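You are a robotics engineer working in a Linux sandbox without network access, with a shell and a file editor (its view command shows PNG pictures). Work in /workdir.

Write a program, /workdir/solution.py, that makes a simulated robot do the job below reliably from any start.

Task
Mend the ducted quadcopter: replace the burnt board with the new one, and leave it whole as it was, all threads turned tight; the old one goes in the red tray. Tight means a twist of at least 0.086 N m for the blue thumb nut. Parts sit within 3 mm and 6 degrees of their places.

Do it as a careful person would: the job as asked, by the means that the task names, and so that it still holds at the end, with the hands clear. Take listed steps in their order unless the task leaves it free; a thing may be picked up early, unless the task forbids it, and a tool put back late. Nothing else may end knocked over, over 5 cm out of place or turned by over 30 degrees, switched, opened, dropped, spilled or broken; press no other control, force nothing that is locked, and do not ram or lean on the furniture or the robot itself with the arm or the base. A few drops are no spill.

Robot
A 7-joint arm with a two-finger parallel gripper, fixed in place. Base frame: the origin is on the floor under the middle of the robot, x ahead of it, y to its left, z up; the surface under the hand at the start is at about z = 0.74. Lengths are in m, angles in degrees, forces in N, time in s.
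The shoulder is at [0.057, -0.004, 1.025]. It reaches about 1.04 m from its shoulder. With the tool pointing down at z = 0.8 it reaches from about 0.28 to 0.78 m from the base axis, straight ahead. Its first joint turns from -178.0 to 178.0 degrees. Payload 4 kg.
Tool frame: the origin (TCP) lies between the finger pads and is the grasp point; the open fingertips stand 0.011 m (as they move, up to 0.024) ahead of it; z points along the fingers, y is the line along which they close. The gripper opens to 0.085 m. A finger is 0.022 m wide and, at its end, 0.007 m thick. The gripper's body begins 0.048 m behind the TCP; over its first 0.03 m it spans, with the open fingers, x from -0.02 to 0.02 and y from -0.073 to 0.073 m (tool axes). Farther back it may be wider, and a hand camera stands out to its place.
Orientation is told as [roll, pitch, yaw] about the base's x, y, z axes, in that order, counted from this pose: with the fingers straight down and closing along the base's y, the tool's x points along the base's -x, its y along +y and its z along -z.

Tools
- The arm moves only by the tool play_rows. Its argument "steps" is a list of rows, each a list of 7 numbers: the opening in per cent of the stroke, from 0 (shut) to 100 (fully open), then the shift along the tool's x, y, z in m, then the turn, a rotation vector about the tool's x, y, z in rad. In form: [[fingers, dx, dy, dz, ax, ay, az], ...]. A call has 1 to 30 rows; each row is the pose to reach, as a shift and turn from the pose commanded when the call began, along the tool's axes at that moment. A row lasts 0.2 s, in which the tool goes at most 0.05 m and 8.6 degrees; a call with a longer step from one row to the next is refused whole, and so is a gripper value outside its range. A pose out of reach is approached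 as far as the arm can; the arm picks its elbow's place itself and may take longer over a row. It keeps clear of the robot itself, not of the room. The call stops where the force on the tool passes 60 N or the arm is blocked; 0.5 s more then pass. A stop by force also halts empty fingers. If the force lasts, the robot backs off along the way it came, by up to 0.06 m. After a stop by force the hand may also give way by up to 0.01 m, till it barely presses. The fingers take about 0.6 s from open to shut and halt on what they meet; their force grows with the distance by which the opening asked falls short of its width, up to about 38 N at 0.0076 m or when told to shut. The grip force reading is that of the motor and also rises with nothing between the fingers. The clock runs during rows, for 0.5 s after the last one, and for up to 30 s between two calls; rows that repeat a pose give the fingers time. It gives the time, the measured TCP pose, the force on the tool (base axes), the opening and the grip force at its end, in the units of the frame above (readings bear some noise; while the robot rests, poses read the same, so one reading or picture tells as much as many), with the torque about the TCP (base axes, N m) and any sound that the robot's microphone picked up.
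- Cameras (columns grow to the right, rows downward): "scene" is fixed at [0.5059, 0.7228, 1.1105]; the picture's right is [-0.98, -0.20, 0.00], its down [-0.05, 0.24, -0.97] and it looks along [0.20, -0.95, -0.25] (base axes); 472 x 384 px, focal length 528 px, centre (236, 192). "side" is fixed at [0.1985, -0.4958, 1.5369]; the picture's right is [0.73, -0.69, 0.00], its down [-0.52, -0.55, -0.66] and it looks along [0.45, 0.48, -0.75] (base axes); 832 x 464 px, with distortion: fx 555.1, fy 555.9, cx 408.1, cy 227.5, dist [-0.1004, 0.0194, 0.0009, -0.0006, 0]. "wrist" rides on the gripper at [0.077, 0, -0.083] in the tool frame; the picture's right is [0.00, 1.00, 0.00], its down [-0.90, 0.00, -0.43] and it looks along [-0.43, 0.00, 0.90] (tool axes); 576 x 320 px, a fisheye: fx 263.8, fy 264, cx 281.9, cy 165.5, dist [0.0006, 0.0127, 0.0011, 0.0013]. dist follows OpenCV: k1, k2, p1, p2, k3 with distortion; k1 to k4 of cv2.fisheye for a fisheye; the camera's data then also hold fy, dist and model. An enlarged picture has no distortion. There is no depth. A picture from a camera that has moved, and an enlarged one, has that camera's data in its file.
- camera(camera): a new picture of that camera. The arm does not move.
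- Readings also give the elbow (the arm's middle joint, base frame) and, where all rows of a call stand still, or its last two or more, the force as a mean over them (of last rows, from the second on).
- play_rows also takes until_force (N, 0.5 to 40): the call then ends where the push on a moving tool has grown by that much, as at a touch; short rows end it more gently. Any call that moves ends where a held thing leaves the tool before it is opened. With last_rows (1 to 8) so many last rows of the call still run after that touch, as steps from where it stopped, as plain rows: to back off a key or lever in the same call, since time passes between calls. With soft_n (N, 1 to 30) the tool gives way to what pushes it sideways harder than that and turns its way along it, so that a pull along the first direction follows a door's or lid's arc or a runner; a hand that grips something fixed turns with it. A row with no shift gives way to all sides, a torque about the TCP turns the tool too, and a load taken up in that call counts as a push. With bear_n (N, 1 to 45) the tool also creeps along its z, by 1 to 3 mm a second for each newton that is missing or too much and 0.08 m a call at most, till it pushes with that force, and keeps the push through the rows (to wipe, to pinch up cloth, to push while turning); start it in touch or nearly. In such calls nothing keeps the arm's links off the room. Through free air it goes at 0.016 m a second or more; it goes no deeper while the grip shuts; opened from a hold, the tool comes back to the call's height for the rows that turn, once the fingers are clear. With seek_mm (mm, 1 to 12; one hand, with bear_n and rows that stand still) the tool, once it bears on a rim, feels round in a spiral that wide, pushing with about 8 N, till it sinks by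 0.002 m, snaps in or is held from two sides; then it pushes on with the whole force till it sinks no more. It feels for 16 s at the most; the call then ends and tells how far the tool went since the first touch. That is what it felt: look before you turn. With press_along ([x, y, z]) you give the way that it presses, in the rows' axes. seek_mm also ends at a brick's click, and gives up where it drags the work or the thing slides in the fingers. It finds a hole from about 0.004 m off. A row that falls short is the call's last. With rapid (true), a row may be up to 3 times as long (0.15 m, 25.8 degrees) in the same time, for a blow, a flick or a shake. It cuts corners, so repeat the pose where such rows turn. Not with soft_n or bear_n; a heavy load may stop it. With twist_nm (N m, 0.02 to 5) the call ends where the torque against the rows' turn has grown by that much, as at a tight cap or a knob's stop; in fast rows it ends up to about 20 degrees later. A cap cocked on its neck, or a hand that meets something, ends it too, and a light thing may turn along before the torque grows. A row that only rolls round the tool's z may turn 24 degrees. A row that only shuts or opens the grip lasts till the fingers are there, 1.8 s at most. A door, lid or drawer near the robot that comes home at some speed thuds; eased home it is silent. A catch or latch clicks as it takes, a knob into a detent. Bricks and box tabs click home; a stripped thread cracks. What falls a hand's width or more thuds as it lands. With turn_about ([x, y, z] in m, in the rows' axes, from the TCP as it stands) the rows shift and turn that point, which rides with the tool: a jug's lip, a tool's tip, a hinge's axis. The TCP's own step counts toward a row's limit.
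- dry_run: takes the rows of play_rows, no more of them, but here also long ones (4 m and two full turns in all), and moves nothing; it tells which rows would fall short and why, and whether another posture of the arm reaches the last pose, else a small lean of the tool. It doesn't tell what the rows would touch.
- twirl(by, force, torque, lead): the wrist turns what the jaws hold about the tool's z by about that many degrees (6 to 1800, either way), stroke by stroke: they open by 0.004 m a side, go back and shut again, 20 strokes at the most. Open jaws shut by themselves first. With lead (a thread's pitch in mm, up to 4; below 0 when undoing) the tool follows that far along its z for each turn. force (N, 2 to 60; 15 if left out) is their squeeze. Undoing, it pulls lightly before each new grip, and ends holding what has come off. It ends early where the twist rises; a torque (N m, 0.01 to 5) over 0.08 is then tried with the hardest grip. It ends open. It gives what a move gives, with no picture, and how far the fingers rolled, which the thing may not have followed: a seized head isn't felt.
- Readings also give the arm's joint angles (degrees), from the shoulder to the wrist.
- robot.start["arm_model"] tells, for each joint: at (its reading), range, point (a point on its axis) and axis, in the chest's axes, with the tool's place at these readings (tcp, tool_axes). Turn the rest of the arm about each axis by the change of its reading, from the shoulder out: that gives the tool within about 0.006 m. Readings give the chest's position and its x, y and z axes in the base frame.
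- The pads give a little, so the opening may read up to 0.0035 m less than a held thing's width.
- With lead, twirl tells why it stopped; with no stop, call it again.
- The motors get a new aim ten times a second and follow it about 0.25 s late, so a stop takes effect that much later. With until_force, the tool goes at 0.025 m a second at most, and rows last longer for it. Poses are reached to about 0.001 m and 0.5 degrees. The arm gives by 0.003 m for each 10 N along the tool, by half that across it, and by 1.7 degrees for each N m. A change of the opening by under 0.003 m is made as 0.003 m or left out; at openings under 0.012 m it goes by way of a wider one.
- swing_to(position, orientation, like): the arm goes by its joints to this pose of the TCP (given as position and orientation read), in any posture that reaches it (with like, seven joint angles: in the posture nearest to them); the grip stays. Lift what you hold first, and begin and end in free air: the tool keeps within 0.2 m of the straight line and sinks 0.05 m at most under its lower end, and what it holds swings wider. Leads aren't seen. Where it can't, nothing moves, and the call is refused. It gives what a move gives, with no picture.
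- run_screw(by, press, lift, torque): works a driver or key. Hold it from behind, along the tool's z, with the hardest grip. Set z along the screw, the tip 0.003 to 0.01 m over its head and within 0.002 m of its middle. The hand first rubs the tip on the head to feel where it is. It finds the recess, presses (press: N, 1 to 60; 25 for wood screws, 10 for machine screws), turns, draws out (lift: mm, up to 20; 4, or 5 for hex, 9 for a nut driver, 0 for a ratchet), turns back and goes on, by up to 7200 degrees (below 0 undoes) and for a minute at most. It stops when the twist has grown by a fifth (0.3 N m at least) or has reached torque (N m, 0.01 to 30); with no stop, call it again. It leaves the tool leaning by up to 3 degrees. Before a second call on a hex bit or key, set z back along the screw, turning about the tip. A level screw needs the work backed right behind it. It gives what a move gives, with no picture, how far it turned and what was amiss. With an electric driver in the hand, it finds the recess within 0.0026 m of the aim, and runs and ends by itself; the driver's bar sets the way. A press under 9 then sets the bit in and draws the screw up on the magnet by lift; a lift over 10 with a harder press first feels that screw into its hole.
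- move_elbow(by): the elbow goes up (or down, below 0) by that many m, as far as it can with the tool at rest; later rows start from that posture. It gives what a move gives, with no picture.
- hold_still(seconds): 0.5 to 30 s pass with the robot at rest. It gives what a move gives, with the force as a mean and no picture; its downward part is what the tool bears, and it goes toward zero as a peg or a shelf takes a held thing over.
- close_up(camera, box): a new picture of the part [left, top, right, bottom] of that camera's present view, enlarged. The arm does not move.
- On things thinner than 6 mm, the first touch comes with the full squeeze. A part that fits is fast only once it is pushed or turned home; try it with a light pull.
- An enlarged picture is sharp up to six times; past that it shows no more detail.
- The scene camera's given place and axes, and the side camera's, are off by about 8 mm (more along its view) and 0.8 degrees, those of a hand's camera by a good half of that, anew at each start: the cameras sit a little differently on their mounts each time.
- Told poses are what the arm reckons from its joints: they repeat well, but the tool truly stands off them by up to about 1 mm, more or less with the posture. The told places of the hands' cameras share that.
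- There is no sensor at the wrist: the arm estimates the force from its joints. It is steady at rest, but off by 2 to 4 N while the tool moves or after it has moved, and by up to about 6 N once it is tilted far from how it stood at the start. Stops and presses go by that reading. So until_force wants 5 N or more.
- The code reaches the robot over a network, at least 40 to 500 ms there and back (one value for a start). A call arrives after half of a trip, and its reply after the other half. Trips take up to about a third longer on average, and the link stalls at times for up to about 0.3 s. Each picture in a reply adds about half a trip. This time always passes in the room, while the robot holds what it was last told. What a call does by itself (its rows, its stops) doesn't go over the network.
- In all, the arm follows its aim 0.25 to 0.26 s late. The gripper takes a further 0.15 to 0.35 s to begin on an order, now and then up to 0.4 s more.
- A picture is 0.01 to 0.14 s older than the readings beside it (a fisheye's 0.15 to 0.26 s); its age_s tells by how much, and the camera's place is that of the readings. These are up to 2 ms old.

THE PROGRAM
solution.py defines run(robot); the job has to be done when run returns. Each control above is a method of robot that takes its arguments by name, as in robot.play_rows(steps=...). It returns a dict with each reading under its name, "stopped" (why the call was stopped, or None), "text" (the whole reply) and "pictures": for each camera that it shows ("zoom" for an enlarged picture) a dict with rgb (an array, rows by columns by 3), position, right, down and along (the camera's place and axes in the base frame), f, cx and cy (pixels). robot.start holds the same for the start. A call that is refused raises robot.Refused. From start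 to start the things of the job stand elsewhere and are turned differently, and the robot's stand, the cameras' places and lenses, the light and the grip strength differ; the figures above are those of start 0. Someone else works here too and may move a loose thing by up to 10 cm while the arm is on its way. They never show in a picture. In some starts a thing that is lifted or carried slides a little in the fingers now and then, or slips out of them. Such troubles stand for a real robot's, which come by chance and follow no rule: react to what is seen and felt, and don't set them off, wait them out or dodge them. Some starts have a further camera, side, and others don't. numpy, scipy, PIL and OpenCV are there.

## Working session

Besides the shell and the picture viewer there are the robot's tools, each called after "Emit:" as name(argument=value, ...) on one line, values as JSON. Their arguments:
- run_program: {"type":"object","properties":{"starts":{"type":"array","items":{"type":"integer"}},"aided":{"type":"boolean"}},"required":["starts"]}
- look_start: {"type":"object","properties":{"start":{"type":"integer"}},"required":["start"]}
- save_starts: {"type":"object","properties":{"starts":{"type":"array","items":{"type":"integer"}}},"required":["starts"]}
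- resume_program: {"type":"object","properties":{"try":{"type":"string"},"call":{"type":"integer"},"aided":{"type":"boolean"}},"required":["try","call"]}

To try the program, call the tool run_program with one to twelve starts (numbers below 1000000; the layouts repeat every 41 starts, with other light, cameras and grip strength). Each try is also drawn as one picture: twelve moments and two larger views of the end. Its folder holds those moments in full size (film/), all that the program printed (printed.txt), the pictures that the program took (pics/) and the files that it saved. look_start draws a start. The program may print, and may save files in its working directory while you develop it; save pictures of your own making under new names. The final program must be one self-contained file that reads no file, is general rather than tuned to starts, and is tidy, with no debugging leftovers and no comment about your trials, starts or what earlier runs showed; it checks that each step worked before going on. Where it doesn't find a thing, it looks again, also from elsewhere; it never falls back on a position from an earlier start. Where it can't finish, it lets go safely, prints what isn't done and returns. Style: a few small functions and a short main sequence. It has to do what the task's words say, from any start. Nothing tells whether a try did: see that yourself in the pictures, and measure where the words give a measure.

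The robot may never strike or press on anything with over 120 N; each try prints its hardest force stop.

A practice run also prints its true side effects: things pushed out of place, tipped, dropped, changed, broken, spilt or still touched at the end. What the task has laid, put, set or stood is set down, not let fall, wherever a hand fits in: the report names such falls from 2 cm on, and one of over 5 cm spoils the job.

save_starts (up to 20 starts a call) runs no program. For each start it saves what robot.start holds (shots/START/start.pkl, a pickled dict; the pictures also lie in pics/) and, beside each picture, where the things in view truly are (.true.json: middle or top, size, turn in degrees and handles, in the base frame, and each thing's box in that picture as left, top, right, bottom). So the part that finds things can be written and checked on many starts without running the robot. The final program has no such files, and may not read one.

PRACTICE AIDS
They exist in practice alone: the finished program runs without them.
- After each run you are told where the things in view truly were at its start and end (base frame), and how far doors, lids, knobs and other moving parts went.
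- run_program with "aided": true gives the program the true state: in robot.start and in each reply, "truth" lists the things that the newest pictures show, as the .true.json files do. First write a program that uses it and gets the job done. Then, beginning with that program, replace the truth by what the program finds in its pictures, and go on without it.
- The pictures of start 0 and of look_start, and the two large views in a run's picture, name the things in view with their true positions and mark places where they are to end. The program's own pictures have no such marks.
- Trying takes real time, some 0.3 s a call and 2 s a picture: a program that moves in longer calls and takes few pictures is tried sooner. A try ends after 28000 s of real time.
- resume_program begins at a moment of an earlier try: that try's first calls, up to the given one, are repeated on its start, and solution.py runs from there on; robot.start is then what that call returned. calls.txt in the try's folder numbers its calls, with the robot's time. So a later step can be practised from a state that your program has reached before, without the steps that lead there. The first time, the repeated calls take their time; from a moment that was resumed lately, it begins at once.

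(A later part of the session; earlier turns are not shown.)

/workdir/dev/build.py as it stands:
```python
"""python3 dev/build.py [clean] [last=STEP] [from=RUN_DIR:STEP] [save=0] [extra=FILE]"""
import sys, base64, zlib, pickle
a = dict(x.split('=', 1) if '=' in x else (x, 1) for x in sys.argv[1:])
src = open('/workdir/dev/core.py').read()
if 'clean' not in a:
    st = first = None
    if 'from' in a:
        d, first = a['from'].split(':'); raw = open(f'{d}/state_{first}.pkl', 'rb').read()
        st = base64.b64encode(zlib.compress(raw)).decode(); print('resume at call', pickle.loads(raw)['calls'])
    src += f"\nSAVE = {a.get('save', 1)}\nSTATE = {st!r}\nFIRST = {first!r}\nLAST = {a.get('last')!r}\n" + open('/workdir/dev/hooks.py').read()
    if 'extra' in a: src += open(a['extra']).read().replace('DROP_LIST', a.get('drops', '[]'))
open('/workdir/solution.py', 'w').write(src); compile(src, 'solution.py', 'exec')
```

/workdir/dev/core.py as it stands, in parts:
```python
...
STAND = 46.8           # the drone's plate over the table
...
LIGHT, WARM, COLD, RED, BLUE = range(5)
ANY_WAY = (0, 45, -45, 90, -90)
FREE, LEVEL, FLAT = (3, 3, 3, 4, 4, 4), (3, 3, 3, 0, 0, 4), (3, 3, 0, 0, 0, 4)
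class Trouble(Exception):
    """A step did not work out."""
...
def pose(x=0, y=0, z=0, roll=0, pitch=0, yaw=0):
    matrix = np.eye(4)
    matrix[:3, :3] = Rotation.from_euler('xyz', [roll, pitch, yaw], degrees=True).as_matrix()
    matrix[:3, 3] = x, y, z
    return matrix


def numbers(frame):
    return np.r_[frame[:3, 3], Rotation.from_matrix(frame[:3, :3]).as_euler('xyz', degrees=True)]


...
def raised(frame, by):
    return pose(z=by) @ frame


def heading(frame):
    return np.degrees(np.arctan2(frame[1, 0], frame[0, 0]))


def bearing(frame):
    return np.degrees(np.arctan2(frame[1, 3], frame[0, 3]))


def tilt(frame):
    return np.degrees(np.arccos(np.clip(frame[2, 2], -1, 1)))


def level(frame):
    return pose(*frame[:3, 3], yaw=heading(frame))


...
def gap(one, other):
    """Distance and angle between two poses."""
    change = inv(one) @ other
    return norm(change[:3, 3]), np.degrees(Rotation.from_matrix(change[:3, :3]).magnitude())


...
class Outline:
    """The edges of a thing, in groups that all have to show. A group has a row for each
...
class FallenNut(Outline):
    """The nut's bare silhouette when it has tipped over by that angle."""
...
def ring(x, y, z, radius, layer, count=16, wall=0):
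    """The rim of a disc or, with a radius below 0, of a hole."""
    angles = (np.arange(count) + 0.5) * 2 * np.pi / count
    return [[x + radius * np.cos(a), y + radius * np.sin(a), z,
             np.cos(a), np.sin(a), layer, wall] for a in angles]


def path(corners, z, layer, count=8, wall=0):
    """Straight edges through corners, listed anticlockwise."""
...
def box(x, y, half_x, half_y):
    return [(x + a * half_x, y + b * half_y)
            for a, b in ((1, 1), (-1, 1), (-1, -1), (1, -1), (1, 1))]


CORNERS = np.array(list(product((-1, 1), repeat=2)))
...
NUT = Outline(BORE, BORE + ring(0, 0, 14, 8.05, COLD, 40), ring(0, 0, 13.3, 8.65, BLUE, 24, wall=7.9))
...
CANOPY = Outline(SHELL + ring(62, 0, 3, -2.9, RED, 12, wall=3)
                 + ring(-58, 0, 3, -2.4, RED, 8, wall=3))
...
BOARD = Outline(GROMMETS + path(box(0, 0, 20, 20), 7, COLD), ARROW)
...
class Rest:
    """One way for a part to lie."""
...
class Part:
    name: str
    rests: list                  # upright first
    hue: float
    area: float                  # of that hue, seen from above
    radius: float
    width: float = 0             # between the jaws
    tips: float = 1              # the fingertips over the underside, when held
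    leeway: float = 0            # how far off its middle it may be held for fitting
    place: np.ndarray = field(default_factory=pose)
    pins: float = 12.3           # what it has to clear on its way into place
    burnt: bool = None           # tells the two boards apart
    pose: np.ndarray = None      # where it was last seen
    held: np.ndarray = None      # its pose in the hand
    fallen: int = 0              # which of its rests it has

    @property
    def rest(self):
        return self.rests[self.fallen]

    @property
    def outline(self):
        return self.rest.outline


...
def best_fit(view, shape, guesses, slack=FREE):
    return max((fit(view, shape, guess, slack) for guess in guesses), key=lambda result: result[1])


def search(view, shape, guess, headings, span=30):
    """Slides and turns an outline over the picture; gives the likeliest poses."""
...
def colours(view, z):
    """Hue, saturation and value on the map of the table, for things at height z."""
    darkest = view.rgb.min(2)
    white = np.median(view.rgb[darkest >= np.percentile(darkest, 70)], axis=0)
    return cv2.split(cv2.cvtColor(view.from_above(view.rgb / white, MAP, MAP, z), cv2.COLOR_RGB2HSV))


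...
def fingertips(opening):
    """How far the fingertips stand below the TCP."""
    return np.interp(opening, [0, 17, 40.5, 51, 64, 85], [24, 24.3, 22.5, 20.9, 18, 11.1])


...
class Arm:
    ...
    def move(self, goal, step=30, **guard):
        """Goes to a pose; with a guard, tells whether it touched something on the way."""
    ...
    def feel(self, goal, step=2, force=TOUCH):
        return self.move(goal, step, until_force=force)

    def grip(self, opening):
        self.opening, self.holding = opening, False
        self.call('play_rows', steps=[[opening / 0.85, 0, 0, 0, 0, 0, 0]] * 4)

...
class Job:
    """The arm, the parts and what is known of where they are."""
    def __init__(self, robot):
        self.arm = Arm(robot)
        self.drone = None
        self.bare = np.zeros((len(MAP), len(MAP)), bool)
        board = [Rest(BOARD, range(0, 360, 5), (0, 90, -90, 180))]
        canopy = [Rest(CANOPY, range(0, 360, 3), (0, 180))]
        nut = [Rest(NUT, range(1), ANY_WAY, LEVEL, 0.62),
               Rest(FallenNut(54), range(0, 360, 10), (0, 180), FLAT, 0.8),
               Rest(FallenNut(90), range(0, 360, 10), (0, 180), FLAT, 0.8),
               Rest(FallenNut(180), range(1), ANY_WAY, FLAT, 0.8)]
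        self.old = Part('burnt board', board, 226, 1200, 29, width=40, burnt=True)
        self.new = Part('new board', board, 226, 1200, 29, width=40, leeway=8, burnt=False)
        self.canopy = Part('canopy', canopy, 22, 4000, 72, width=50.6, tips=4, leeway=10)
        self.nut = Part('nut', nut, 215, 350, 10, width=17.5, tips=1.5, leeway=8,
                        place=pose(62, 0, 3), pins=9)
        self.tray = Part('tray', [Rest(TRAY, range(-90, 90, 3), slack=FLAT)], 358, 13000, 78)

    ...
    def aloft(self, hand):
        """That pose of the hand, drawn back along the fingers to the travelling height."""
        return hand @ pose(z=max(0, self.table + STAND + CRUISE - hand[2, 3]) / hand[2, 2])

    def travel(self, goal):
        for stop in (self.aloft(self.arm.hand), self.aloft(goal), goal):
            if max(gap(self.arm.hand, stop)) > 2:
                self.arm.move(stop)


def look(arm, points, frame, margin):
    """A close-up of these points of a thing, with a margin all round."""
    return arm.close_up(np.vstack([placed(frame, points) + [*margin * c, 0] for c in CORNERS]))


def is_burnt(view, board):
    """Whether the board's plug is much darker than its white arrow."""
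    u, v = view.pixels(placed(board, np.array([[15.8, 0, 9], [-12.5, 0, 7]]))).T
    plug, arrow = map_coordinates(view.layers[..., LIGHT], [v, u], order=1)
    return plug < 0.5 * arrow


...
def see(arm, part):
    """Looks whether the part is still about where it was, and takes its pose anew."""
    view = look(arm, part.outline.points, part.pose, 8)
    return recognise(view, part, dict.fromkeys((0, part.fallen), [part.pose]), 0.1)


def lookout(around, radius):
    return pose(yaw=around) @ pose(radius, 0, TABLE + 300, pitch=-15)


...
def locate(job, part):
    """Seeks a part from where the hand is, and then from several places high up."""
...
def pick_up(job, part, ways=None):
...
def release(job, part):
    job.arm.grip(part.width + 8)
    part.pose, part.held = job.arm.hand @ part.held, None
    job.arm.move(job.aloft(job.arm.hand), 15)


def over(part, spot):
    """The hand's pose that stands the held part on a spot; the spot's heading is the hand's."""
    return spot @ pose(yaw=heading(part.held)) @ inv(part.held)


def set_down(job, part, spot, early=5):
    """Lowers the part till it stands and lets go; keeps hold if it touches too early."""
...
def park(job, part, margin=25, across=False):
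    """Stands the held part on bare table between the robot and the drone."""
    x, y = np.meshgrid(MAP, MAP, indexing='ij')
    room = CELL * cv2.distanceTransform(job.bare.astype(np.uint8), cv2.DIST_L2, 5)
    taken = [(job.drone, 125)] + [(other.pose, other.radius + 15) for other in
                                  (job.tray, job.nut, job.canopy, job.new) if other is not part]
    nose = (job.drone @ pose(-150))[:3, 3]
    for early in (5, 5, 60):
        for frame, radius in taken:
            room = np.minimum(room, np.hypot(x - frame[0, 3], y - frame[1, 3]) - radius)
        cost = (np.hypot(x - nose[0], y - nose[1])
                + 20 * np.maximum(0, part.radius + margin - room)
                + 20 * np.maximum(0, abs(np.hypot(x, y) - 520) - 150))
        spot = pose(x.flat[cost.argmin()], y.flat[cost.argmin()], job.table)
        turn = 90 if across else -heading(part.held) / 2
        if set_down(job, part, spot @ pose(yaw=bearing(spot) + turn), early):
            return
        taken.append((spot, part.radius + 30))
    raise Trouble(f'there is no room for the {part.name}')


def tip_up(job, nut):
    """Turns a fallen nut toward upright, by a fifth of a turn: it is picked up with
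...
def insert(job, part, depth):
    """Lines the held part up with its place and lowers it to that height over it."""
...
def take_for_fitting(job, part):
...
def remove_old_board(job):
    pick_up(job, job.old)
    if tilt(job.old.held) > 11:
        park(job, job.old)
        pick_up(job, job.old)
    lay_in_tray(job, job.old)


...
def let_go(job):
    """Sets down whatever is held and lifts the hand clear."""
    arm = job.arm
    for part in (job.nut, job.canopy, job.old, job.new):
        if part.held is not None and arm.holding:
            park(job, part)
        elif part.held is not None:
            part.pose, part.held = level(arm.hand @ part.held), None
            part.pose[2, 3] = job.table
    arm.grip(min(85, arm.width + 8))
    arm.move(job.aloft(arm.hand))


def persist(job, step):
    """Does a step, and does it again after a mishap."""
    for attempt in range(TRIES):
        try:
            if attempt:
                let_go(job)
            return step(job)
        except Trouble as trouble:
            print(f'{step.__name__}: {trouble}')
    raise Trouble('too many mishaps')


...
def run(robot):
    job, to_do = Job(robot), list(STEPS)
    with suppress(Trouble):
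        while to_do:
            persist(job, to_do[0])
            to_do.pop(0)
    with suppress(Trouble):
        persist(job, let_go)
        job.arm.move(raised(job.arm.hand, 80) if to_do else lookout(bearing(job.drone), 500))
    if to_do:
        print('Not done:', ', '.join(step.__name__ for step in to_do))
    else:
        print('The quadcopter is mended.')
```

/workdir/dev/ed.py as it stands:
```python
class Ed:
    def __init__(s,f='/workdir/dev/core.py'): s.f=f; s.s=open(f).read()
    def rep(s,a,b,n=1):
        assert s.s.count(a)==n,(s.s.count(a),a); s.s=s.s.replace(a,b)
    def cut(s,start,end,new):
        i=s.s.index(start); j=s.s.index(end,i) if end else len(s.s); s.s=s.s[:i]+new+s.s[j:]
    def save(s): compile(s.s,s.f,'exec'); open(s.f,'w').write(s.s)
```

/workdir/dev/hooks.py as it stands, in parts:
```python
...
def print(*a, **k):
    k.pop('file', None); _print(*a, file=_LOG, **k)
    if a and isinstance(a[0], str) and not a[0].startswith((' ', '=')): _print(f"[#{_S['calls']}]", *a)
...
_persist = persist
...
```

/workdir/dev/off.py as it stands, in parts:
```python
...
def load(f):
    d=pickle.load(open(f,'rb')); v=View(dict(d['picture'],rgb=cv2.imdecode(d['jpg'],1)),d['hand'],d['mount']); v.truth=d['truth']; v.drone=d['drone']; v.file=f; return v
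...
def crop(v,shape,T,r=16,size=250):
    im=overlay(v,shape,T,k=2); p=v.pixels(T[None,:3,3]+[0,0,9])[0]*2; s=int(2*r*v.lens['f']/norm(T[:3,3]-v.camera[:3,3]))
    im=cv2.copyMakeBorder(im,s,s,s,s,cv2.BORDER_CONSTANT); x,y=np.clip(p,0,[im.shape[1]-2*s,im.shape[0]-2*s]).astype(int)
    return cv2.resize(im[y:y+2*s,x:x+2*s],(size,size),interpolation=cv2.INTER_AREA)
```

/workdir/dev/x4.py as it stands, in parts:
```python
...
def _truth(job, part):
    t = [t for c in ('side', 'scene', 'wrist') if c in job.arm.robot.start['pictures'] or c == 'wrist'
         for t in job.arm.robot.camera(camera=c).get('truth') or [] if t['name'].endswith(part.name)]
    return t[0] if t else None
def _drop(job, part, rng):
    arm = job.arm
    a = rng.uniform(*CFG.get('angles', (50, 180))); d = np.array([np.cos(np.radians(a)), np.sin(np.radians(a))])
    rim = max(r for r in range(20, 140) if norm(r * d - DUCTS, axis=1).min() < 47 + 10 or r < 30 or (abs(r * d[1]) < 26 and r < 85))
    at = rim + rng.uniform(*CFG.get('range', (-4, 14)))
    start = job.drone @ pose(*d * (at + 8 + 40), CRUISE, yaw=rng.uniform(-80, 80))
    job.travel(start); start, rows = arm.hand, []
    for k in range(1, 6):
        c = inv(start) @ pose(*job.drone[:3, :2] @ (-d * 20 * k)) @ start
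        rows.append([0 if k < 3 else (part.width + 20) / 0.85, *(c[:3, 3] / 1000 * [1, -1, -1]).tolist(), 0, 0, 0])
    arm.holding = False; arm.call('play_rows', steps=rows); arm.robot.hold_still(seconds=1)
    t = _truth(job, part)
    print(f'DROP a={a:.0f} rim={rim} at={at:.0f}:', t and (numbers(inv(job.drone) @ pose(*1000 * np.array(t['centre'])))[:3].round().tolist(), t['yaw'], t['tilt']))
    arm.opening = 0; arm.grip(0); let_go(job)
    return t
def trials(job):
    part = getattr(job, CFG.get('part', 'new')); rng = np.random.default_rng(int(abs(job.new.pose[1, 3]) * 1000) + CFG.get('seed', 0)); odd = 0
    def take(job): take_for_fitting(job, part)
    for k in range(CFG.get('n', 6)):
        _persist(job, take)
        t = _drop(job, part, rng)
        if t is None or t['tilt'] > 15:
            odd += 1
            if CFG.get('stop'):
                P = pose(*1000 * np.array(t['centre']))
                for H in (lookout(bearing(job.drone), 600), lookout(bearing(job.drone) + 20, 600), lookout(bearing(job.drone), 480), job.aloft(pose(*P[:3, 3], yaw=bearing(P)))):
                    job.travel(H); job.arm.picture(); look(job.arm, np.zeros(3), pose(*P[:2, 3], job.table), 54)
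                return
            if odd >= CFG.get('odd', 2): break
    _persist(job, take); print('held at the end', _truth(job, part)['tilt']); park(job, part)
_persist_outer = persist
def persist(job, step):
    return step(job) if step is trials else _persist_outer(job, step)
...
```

View /tmp/a.png

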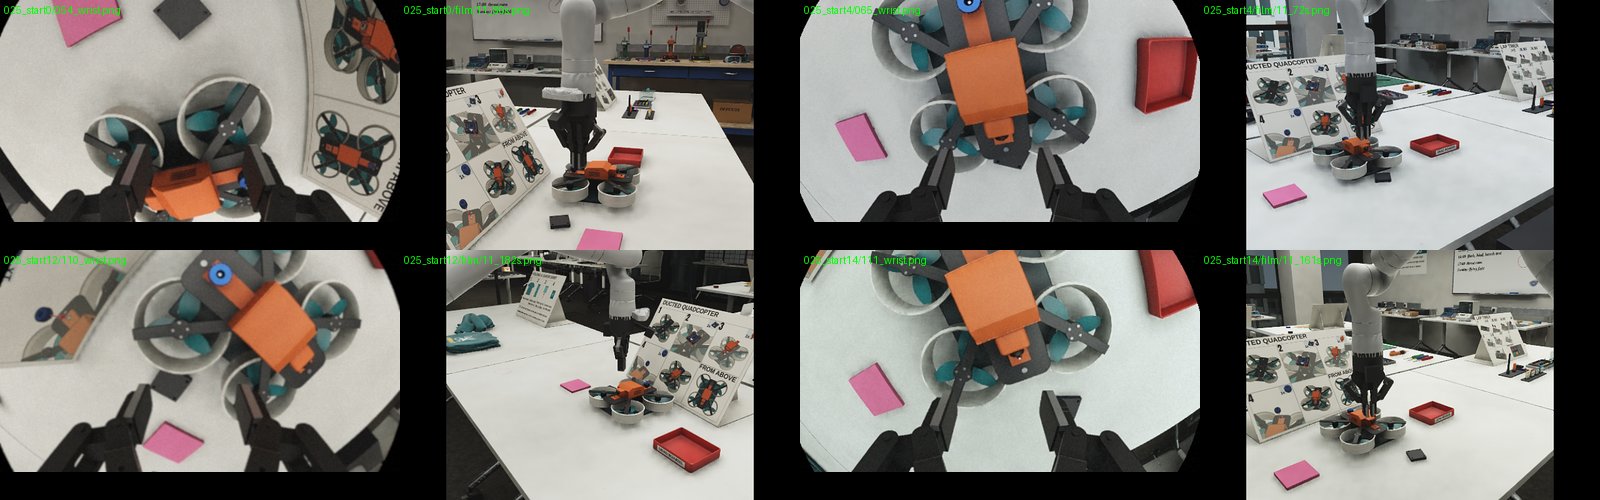

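```bash
cd /workdir; cp dev/core.py dev/core_v2.py; cat > /tmp/e.py <<'E'
import sys; sys.path.insert(0,'/workdir/dev')
from ed import Ed
e=Ed()
e.rep("LIGHT, WARM, COLD, RED, BLUE = range(5)\nANY_WAY = (0, 45, -45, 90, -90)\n",
      "LIGHT, DARK, WARM, COLD, RED, BLUE = range(6)\nTWO_WAYS, FOUR_WAYS, ANY_WAY = (0, 180), (0, 90, -90, 180), (0, 45, -45, 90, -90)\n")
e.rep("np.dstack([soft.min(2), warm,", "np.dstack([soft.min(2), -soft.mean(2), warm,")
e.rep("TRAY = Outline(", """BOARD_ON_EDGE = Outline(path(box(0, 0, 3.5, 20), 40, DARK, wall=40),
                        path([(1.9, 20), (1.9, -20)], 40, COLD))
BOARD_ON_FACE = Outline(path(box(0, 0, 20, 20), 9, DARK, wall=7))
TRAY = Outline(""")
e.rep("""    turns: tuple = ()            # headings of the hand that can hold it
""","""    turns: tuple = ()            # headings of the hand that can hold it
    tips: float = 1.5            # the fingertips over the table, when it is gripped
""")
e.rep("    tips: float = 1              # the fingertips over the underside, when held\n","")
e.cut("        board = [Rest(BOARD","        self.tray = Part(", """        board = [Rest(BOARD, range(0, 360, 5), FOUR_WAYS, 1),
                 Rest(BOARD_ON_EDGE, range(0, 360, 5), TWO_WAYS, 16, FREE, 0.7),
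                 Rest(BOARD_ON_FACE, range(-45, 45, 5), FOUR_WAYS, 1, FREE, 0.7)]
        canopy = [Rest(CANOPY, range(0, 360, 3), TWO_WAYS, 4)]
        nut = [Rest(NUT, range(1), ANY_WAY, 1.5, LEVEL, 0.62),
               Rest(FallenNut(54), range(0, 360, 10), TWO_WAYS, 1.5, FLAT, 0.8),
               Rest(FallenNut(90), range(0, 360, 10), TWO_WAYS, 1.5, FLAT, 0.8),
               Rest(FallenNut(180), range(1), ANY_WAY, 1.5, FLAT, 0.8)]
        self.old = Part('burnt board', board, 226, 1200, 29, width=40, burnt=True)
        self.new = Part('new board', board, 226, 1200, 29, width=40, burnt=False)
        self.canopy = Part('canopy', canopy, 22, 4000, 72, width=50.6, leeway=10)
        self.nut = Part('nut', nut, 215, 350, 10, width=17.5, place=pose(62, 0, 3), pins=9, tip=72)
""")
e.rep("    leeway: float = 0            #","    leeway: float = 8            #")
e.rep("    burnt: bool = None ","    tip: float = 90              # how far it is turned at a time when it has fallen over\n    burnt: bool = None ")
e.rep("part.tips +","part.rest.tips +")
e.rep("""        if quality >= rest.enough - allowance and part.burnt in (None, is_burnt(view, frame)):""","""        if quality >= rest.enough - allowance:""")
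e.rep("""    _, part.fallen, frame = max(sightings)
""","""    _, fallen, frame = max(sightings)
    if not fallen and part.burnt not in (None, is_burnt(view, frame)):
        return False
    part.fallen = fallen
""")
e.rep("view = look(arm, np.zeros(3), guess, part.radius + 25)","view = look(arm, np.array([[0, 0, 0], [0, 0, part.width]]), guess, part.radius + 25)")
e.cut("def blobs(","    _, _, stats, middles", '''def tinted(view, hue, z):
    """Where things of that hue lie on the map."""
    hues, saturation, value = colours(view, z)
    spread, least = (20, 0.14) if 180 < hue < 300 else (14, 0.25)
    mask = (abs((hues - hue + 180) % 360 - 180) < spread) & (saturation > least) & (value > 0.25)
    return cv2.morphologyEx(mask.astype(np.uint8), cv2.MORPH_CLOSE, np.ones((5, 5)))


def blobs(view, part, z, dark=False):
    """Places within reach that have the part's colour and about its size, likeliest first."""
    top = z + part.rests[0].outline.points[:, 2].mean()
    mask = np.uint8(colours(view, top)[2] < 0.45) if dark else tinted(view, part.hue, top)
''')
e.rep("""            if norm((guess - job.drone)[:2, 3]) < 125:
                yield guess
""","""            if norm((guess - job.drone)[:2, 3]) < 125:
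                yield guess
    if part.burnt is not None and part.pose is not None:
        yield from blobs(view, part, job.table, dark=True)
""")
e.rep("""    offsets = (0, 7, -7, 14, -14) if part.radius > 20 else (0,)""","""    offsets = (0, 7, -7, 14, -14) if part.outline.points[:, 0].max() > 15 else (0,)""")
e.save()
E
python3 /tmp/e.py; cat > dev/t_board.py <<'E'
import sys; sys.path.insert(0,'/workdir/dev')
from off import *
job=Job(FakeRobot); tiles=[]
for run in sys.argv[1:]:
    fs=sorted(glob.glob(f'/workdir/runs/{run}/v*.pkl'))[-8:]
    for f in fs:
        v=load(f); job.drone=v.drone; t=[t for t in v.truth or [] if t['name']=='new board']
        if not t: print(f[-22:],'no truth'); continue
        P=1000*np.array(t[0]['centre'])
        if v.lens.get('model')=='fisheye':
            job.new.pose=pose(); b=[round(norm(g[:2,3]-P[:2])) for g in blobs(v,job.new,job.table)]; d=[round(norm(g[:2,3]-P[:2])) for g in blobs(v,job.new,job.table,True)]
            print(f[-22:],'blue',b,'dark',d,end=' ')
        else:
            g=pose(P[0]+12,P[1]-10,job.table,yaw=10); out=[]
            for rest in job.new.rests:
                out.append(best_fit(v,rest.outline,search(v,rest.outline,g,rest.headings),rest.slack))
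            k=int(np.argmax([q+0.4*(i==0 and q>.5) for i,(T,q) in enumerate(out)])); T=out[k][0]
            print([round(float(q),2) for _,q in out],(numbers(T)-[*P[:2],job.table,0,0,0]).round(0),t[0]['yaw'],t[0]['tilt'])
            tiles.append(crop(v,job.new.rests[k].outline,T,50,200))
while len(tiles)%8: tiles.append(tiles[0]*0)
Image.fromarray(np.vstack([np.hstack(tiles[i:i+8]) for i in range(0,len(tiles),8)])).save('/tmp/a.png')
E
python3 dev/t_board.py 025_start{1,2,5,8,10,11,13,15}
```

```text
ns/025_start1/v049.pkl blue [138] dark [461, 2, 124, 199, 198, 141] [0.05, 0.0, 1.0] [-1.  0. -2.  0.  1.  9.] -81.0 180
ns/025_start1/v052.pkl blue [176] dark [2, 350, 215, 223] [0.02, 0.0, 1.0] [-0. -2. -1. -0.  1.  9.] -81.0 180
ns/025_start1/v055.pkl blue [] dark [458, 259, 189] [0.02, 0.0, 0.78] [-2.  1. -3.  2.  5. 10.] -81.0 180
ns/025_start1/v059.pkl blue [212] dark [346, 1] [0.0, 0.0, 1.0] [-0. -1. -0. -0. -0.  9.] -81.0 180
ns/025_start2/v083.pkl blue [213] dark [237, 167, 4, 239, 151, 145] [0.08, 0.28, 0.97] [ 1.  4.  3. 11. 10. 50.] 50.0 166
ns/025_start2/v086.pkl blue [248] dark [3, 383, 302] [0.04, 0.31, 1.0] [-0.  1.  3. 10.  9. 50.] 50.0 166
ns/025_start2/v089.pkl blue [] dark [3, 240, 234, 152, 165, 503] [0.07, 0.12, 0.91] [ 1.  1.  5. 11.  1. 48.] 50.0 166
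ns/025_start2/v092.pkl blue [481] dark [244, 1] [0.08, 0.06, 1.0] [-1.  1.  5.  9.  4. 49.] 50.0 166
ns/025_start5/v072.pkl blue [349] dark [266, 308, 317, 361, 230, 508] [0.02, 0.0, 0.47] [ 1. -1.  0. -0. -0. 14.] -76.0 180
ns/025_start5/v075.pkl blue [369] dark [473, 663, 383, 386] [0.02, 0.0, 0.34] [ 0.  2.  0.  2.  0. 13.] -76.0 180
ns/025_start5/v078.pkl blue [] dark [2, 274, 317, 238, 508] [0.02, 0.0, 1.0] [-1.  0. -2.  1. -0. 14.] -76.0 180
ns/025_start5/v081.pkl blue [] dark [2] [0.01, 0.0, 1.0] [-0.  0. -1. -0. -0. 14.] -76.0 180
ns/025_start8/v074.pkl blue [11, 213] dark [247, 8, 508, 396, 517, 219] [0.1, 0.66, 0.28] [   6.    4.   -1.   -4.    5. -162.] -73.0 90
ns/025_start8/v077.pkl blue [251, 845] dark [395, 293, 11] [0.05, 0.88, 0.31] [   3.   -0.    0.    0.    2. -164.] -73.0 90
ns/025_start8/v080.pkl blue [12] dark [518, 399] [0.16, 0.97, 0.38] [   3.   -2.    0.   -0.   -0. -164.] -73.0 90
ns/025_start8/v083.pkl blue [] dark [4, 291] [0.08, 1.0, 0.41] [   2.    0.    0.    0.    0. -164.] -73.0 90
s/025_start10/v049.pkl blue [310] dark [233, 242, 401, 365, 172, 295] [0.02, 0.12, 0.34] [-0.  3. -1.  2. -6.  1.] -159.0 90
s/025_start10/v053.pkl blue [324] dark [388, 5, 278, 227] [0.08, 0.97, 0.22] [ -0.   1.   1.  -1.   0. -69.] -159.0 90
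s/025_start10/v056.pkl blue [709] dark [397] [0.17, 0.91, 0.34] [ -0.   2.   1.   0.   3. -69.] -159.0 90
s/025_start10/v059.pkl blue [11] dark [8] [0.07, 0.97, 0.25] [  1.  -1.   1.  -1.  -3. -69.] -159.0 90
s/025_start11/v050.pkl blue [10, 86] dark [47, 124, 193, 126, 34, 111] [0.3, 0.38, 0.5] [ 3. 10.  4.  6.  0. 42.] -47.0 28
s/025_start11/v053.pkl blue [17, 902, 123] dark [162, 277] [0.2, 0.31, 0.28] [   0.   -5.   -0.    0.    2. -129.] -47.0 28
s/025_start11/v056.pkl blue [14] dark [39, 124, 385, 111] [0.36, 0.47, 0.44] [   3.   -4.    1.   -1.    2. -152.] -47.0 28
s/025_start11/v059.pkl blue [17, 110] dark [271, 27] [0.25, 0.59, 0.38] [ 7. 14.  0.  2. -0. 46.] -47.0 28
s/025_start13/v073.pkl blue [198] dark [499, 8, 230, 240, 292, 149] [0.09, 1.0, 0.38] [ 0. -0.  1.  0.  0. 50.] 50.0 90
s/025_start13/v076.pkl blue [818, 234] dark [306, 380, 305, 291, 256, 260] [0.06, 0.78, 0.31] [ 0.  2.  0.  0. -2. 50.] 50.0 90
s/025_start13/v079.pkl blue [] dark [8, 500, 233, 234, 291, 155] [0.09, 1.0, 0.44] [-1.  2. -1. -0.  0. 50.] 50.0 90
s/025_start13/v082.pkl blue [7, 515] dark [347, 8] [0.09, 0.84, 0.22] [-1. -0. -0.  0.  1. 50.] 50.0 90
s/025_start15/v060.pkl blue [216] dark [177, 369, 487, 5, 226, 201] [0.07, 0.16, 0.97] [ -0.   3.   5.   9.   8. -33.] -125.0 164
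s/025_start15/v063.pkl blue [249, 213] dark [285, 178, 308, 289, 1, 368] [0.03, 0.31, 1.0] [ -0.   1.   4.  13.   8. -33.] -125.0 164
s/025_start15/v066.pkl blue [] dark [371, 233, 3, 489] [0.05, 0.09, 0.75] [  1.   1.   7.  10.   5. -34.] -125.0 164
s/025_start15/v069.pkl blue [] dark [299, 2] [0.05, 0.22, 0.81] [ -0.   1.   5.   4.   3. -31.] -125.0 164
```

View /tmp/a.png

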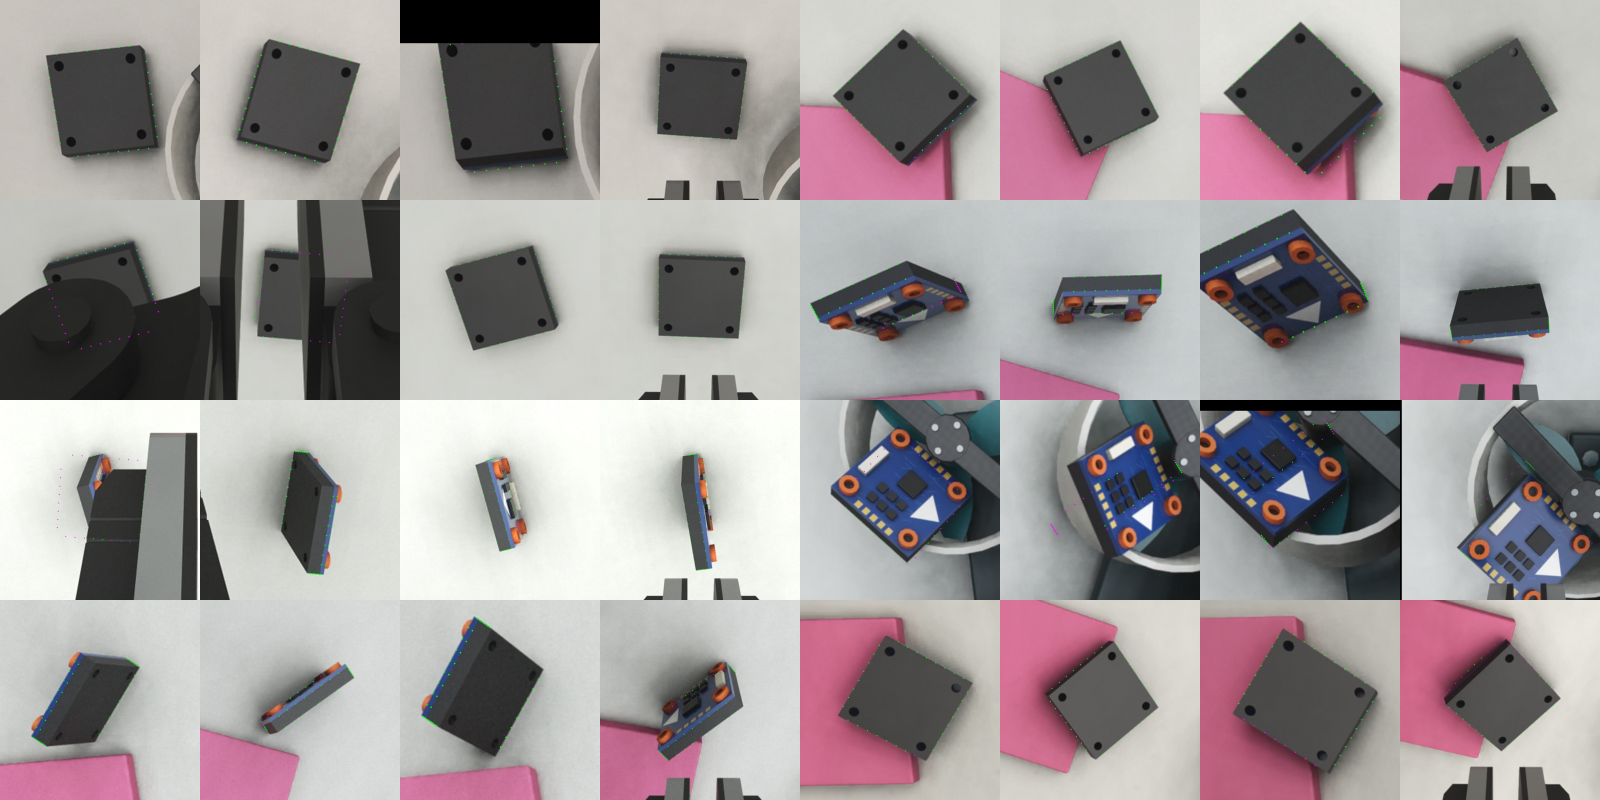

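```bash
cd /workdir; cat > /tmp/e.py <<'E'
import sys; sys.path.insert(0,'/workdir/dev')
from ed import Ed
e=Ed()
e.rep("BOARD_ON_FACE = Outline(path(box(0, 0, 20, 20), 9, DARK, wall=7))","""BOARD_ON_FACE = Outline(sum((ring(*15.25 * corner, 9, 1.9, DARK, 6) for corner in CORNERS),
                            path(box(0, 0, 20, 20), 9, DARK, wall=7)))""")
e.save()
E
python3 /tmp/e.py; python3 dev/t_board.py 025_start{1,2,5,15} | sed 's/.*\] \(\[[^]]*\] \[[^]]*\]\)/\1/'; cat > /tmp/b.py <<'E'
import sys,time; sys.path.insert(0,'/workdir/dev')
from off import *
job=Job(FakeRobot)
for n in (51,54,57,60):
    v=load(f'/workdir/runs/025_start11/v{n:03d}.pkl'); job.drone=v.drone; P=np.array([697,13,785.])
    for h in (STAND,STAND-25):
      out=[]
      for tl in [None,0,90,180,270]:
        g=pose(P[0]+5,P[1]-6,job.table+h)
        if tl is not None: g=g@pose(yaw=tl)@pose(pitch=25)
        T,q=best_fit(v,BOARD,search(v,BOARD,g,range(0,360,5))); out.append((round(q,2),round(tilt(T)),round(T[2,3])))
      print(n,h,[tuple(map(float,o)) for o in out])
E
python3 /tmp/b.py
```

```text
[0.05, 0.0, 1.0] [-1.  0. -2.  0. -0.  9.] -81.0 180
[0.02, 0.0, 1.0] [-0. -2. -2. -1. -0.  9.] -81.0 180
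[0.02, 0.0, 0.68] [-0.  0. -2.  0. -0.  9.] -81.0 180
[0.0, 0.0, 1.0] [-0. -1. -0. -0.  0.  9.] -81.0 180
[0.08, 0.28, 0.89] [ 1.  3.  3. 11.  9. 49.] 50.0 166
[0.04, 0.31, 1.0] [-0.  1.  4. 10.  9. 50.] 50.0 166
[0.07, 0.12, 0.61] [ 1.  2.  4. 11. -6. 47.] 50.0 166
[0.08, 0.06, 0.95] [-1.  1.  5. 10.  9. 50.] 50.0 166
[0.02, 0.0, 0.48] [ 1. -1.  1. -0. -0. 14.] -76.0 180
[0.02, 0.0, 0.48] [ 1.  0.  1. -0. -0. 14.] -76.0 180
[0.02, 0.0, 1.0] [-1. -0. -1.  0.  0. 14.] -76.0 180
[0.01, 0.0, 1.0] [-0.  0. -1. -0. -0. 14.] -76.0 180
[0.07, 0.16, 0.98] [  0.   3.   6.  13.   9. -32.] -125.0 164
[0.03, 0.31, 1.0] [ -0.   1.   5.  12.   8. -33.] -125.0 164
[0.05, 0.09, 0.86] [  1.   2.   6.  13.   7. -33.] -125.0 164
[0.05, 0.22, 0.89] [  0.   1.   7.  13.   8. -33.] -125.0 164
51 46.8 [(0.87, 26.0, 782.0), (0.46, 32.0, 789.0), (0.33, 22.0, 784.0), (0.41, 31.0, 786.0), (0.82, 28.0, 782.0)]
51 21.799999999999997 [(0.48, 11.0, 766.0), (0.2, 24.0, 764.0), (0.45, 13.0, 768.0), (0.41, 25.0, 764.0), (0.42, 32.0, 766.0)]
54 46.8 [(0.22, 8.0, 782.0), (0.23, 30.0, 784.0), (0.11, 24.0, 789.0), (0.13, 18.0, 787.0), (0.53, 30.0, 792.0)]
54 21.799999999999997 [(0.25, 13.0, 767.0), (0.2, 27.0, 760.0), (0.2, 19.0, 761.0), (0.17, 30.0, 760.0), (0.41, 28.0, 766.0)]
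57 46.8 [(0.3, 13.0, 786.0), (0.34, 27.0, 784.0), (0.24, 23.0, 789.0), (0.29, 36.0, 785.0), (0.66, 28.0, 782.0)]
57 21.799999999999997 [(0.3, 7.0, 763.0), (0.32, 25.0, 761.0), (0.26, 28.0, 765.0), (0.27, 26.0, 760.0), (0.36, 26.0, 762.0)]
60 46.8 [(0.5, 9.0, 782.0), (0.41, 18.0, 777.0), (0.4, 26.0, 782.0), (0.23, 19.0, 786.0), (0.4, 24.0, 784.0)]
60 21.799999999999997 [(0.29, 9.0, 772.0), (0.9, 28.0, 780.0), (0.29, 28.0, 763.0), (0.22, 19.0, 762.0), (0.24, 24.0, 761.0)]
```

```bash
cd /workdir; cat > /tmp/b.py <<'E'
import sys,time; sys.path.insert(0,'/workdir/dev')
from off import *
job=Job(FakeRobot)
for n in (51,54,57,60):
    v=load(f'/workdir/runs/025_start11/v{n:03d}.pkl'); job.drone=v.drone; P=np.array([697,13,785.])
    for h in (STAND,STAND-25):
      out=[]
      g=pose(P[0]+5,P[1]-6,job.table+h)
      T,q=best_fit(v,BOARD,search(v,BOARD,g,range(0,360,5))); out.append((round(q,2),round(tilt(T)),round(T[2,3])))
      t=time.time()
      for k in range(3):
          T,q=best_fit(v,BOARD,[T@pose(z=4)@pose(roll=a,pitch=b)@pose(z=-4) for a,b in ((0,0),(12,0),(-12,0),(0,12),(0,-12))]); out.append((round(q,2),round(tilt(T)),round(T[2,3])))
      print(n,round(h),[tuple(map(float,o)) for o in out],round(time.time()-t,2))
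E
python3 /tmp/b.py
```

```text
51 47 [(0.87, 26.0, 782.0), (0.84, 28.0, 782.0), (0.82, 28.0, 782.0), (0.82, 28.0, 782.0)] 0.61
51 22 [(0.48, 11.0, 766.0), (0.46, 17.0, 772.0), (0.5, 18.0, 776.0), (0.52, 18.0, 779.0)] 0.67
54 47 [(0.22, 8.0, 782.0), (0.67, 28.0, 780.0), (0.87, 28.0, 782.0), (0.87, 28.0, 782.0)] 0.64
54 22 [(0.25, 13.0, 767.0), (0.87, 28.0, 781.0), (0.87, 28.0, 782.0), (0.87, 28.0, 782.0)] 0.62
57 47 [(0.3, 13.0, 786.0), (0.3, 13.0, 786.0), (0.3, 13.0, 786.0), (0.3, 13.0, 786.0)] 0.66
57 22 [(0.3, 7.0, 763.0), (0.35, 22.0, 760.0), (0.66, 28.0, 779.0), (0.66, 28.0, 781.0)] 0.62
60 47 [(0.5, 9.0, 782.0), (0.5, 9.0, 783.0), (0.5, 9.0, 783.0), (0.5, 9.0, 783.0)] 0.68
60 22 [(0.29, 9.0, 772.0), (0.48, 9.0, 782.0), (0.5, 9.0, 783.0), (0.5, 9.0, 783.0)] 0.71
```

```bash
cd /workdir; cat > /tmp/e.py <<'E'
import sys; sys.path.insert(0,'/workdir/dev')
from ed import Ed
e=Ed()
e.rep("""        frame, quality = best_fit(view, rest.outline, frames, rest.slack)
        if quality >=""","""        frame, quality = best_fit(view, rest.outline, frames, rest.slack)
        for _ in range(2):
            if rest.outline in (BOARD, CANOPY) and 0.2 < quality < 0.6:
                frame, quality = best_fit(view, rest.outline, [frame @ lean for lean in LEANS])
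        if quality >=""")
e.rep("""def between(start""","""LEANS = [pose(roll=12 * a, pitch=12 * b) for a, b in ((0, 0), (1, 0), (-1, 0), (0, 1), (0, -1))]


def between(start""")
e.cut("def tip_up(","# ---------------------------------------------------------------- taking apart", '''def tip_up(job, part):
    """Turns a fallen part toward upright: it is picked up with the hand leaning
    one way and let go with the hand leaning the other."""
    arm, tips = job.arm, pose(z=-fingertips(part.width))
    turn = min(part.rest.turns, key=lambda turn: gap(pose(yaw=turn), inv(level(part.held)))[1])
    way = (0, 0, 30) if part.rest.turns is TWO_WAYS else (turn, -4, 30)
    park(job, part, 90, across=True)
    pick_up(job, part, [way])
    if tilt(part.held) < 25:
        return park(job, part)
    arm.move(arm.hand @ tips @ pose(pitch=-part.tip) @ inv(tips))
    arm.feel(raised(arm.hand, job.table + part.radius + 8 - (arm.hand @ tips)[2, 3]), 5)
    arm.feel(raised(arm.hand, -part.radius - 8), 1)
    release(job, part)
    job.travel(lookout(bearing(part.pose), 420))
    locate(job, part)


def in_tray(job, part):
    return abs((inv(job.tray.pose) @ part.pose)[:3, 3]).max() < 45


def lay_in_tray(job, part):
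    """Comes down once it is past the ducts, goes low over the rim and sets the part down."""
    for _ in range(3):
        goal = raised(over(part, job.tray.pose), 38)
        outward = (goal - job.drone)[:2, 3]
        job.travel(pose(*-outward * max(0, 1 - 165 / norm(outward))) @ goal)
        job.arm.move(goal)
        if not see(job.arm, job.tray):
            locate(job, job.tray)
        elif set_down(job, part, raised(job.tray.pose, 3)):
            break
    if not (part.held is None and see(job.arm, part) and in_tray(job, part)):
        raise Trouble(f'the {part.name} is not in the tray')


''')
e.cut("def remove_old_board(","def fit_new_board", '''def remove_old_board(job):
    if not in_tray(job, job.old):
        take_for_fitting(job, job.old)
        lay_in_tray(job, job.old)


''')
e.save()
E
python3 /tmp/e.py; grep -n "def set_down" -A14 dev/core.py
```

```text
790:def set_down(job, part, spot, early=5):
791-    """Lowers the part till it stands and lets go; keeps hold if it touches too early."""
792-    job.travel(job.aloft(over(part, spot)))
793-    job.arm.feel(raised(over(part, spot), 12), 5)
794-    check_grip(job, part)
795-    job.arm.feel(raised(over(part, spot), -6), 1.5)
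796-    if job.arm.hand[2, 3] - over(part, spot)[2, 3] > early:
797-        return False
798-    release(job, part)
799-    part.pose = level(raised(part.pose, spot[2, 3] - part.pose[2, 3]))
800-    return True
801-
802-
803-def park(job, part, margin=25, across=False):
804-    """Stands the held part on bare table between the robot and the drone."""
```

```bash
cd /workdir; cat > /tmp/e.py <<'E'
import sys; sys.path.insert(0,'/workdir/dev')
from ed import Ed
e=Ed()
e.rep("""keeps hold if it touches too early.\"\"\"
    job.travel(job.aloft(over(part, spot)))
""","""keeps hold if it touches too early.\"\"\"
""")
e.rep("""        turn = 90 if across else -heading(part.held) / 2
        if set_down(job, part, spot @ pose(yaw=bearing(spot) + turn), early):
""","""        spot = spot @ pose(yaw=bearing(spot) + (90 if across else -heading(part.held) / 2))
        job.travel(job.aloft(over(part, spot)))
        if set_down(job, part, spot, early):
""")
e.rep("    return abs((inv(job.tray.pose) @ part.pose)[:3, 3]).max() < 45","    return (abs((inv(job.tray.pose) @ part.pose)[:3, 3]) < (40, 50, 9)).all()")
e.rep("    fallen: int = 0              # which of its rests it has\n","    fallen: int = 0              # which of its rests it has\n    lost: bool = False           # it has slipped and has not been seen since\n")
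e.rep("    part.fallen = fallen\n","    part.fallen, part.lost = fallen, False\n")
e.rep("""    if part.burnt is not None and part.pose is not None:
        yield from""","""    if part.lost:
        yield part.pose
    if part.burnt is not None:
        yield from""")
e.rep("""            part.pose, part.held = level(arm.hand @ part.held), None
""","""            part.pose, part.held, part.lost = level(arm.hand @ part.held), None, True
""")
e.rep("    for part in (job.nut, job.canopy, job.old, job.new):\n        if part.held is not None and","    for part in job.parts:\n        if part.held is not None and")
e.rep("        self.tray = Part('tray'","        self.parts = self.nut, self.canopy, self.old, self.new\n        self.tray = Part('tray'")
e.rep("""            if attempt:
                let_go(job)
""","""            if attempt:
                recover(job)
""")
e.rep("""def persist(job, step):""","""def recover(job):
    let_go(job)
    for part in job.parts:
        if part.lost:
            locate(job, part)


def persist(job, step):""")
e.rep("""        persist(job, let_go)
""","""        let_go(job)
    with suppress(Trouble):
""")
e.save()
e=Ed('/workdir/dev/x4.py')
e.rep("arm.opening = 0; arm.grip(0); let_go(job)","arm.opening = 0; arm.grip(0); _persist(job, recover)")
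e.rep("    t = _truth(job, part)\n    print(f'DROP","    t = _truth(job, part) or dict(centre=[0, 0, 0], yaw=0, tilt=999)\n    print(f'DROP")
e.rep("print('held at the end', _truth(job, part)['tilt']); ","")
e.save()
E
python3 /tmp/e.py; tail -32 dev/core.py; python3 dev/build.py extra=dev/x4.py "drops=dict(n=6,odd=3)"
```

```text
def persist(job, step):
    """Does a step, and does it again after a mishap."""
    for attempt in range(TRIES):
        try:
            if attempt:
                recover(job)
            return step(job)
        except Trouble as trouble:
            print(f'{step.__name__}: {trouble}')
    raise Trouble('too many mishaps')


STEPS = [get_bearings, remove_nut, remove_canopy, remove_old_board,
         fit_new_board, fit_canopy, tighten_nut]


def run(robot):
    job, to_do = Job(robot), list(STEPS)
    with suppress(Trouble):
        while to_do:
            persist(job, to_do[0])
            to_do.pop(0)
    with suppress(Trouble):
        let_go(job)
    with suppress(Trouble):
        job.arm.move(raised(job.arm.hand, 80) if to_do else lookout(bearing(job.drone), 500))
    if to_do:
        print('Not done:', ', '.join(step.__name__ for step in to_do))
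    else:
        print('The quadcopter is mended.')
```

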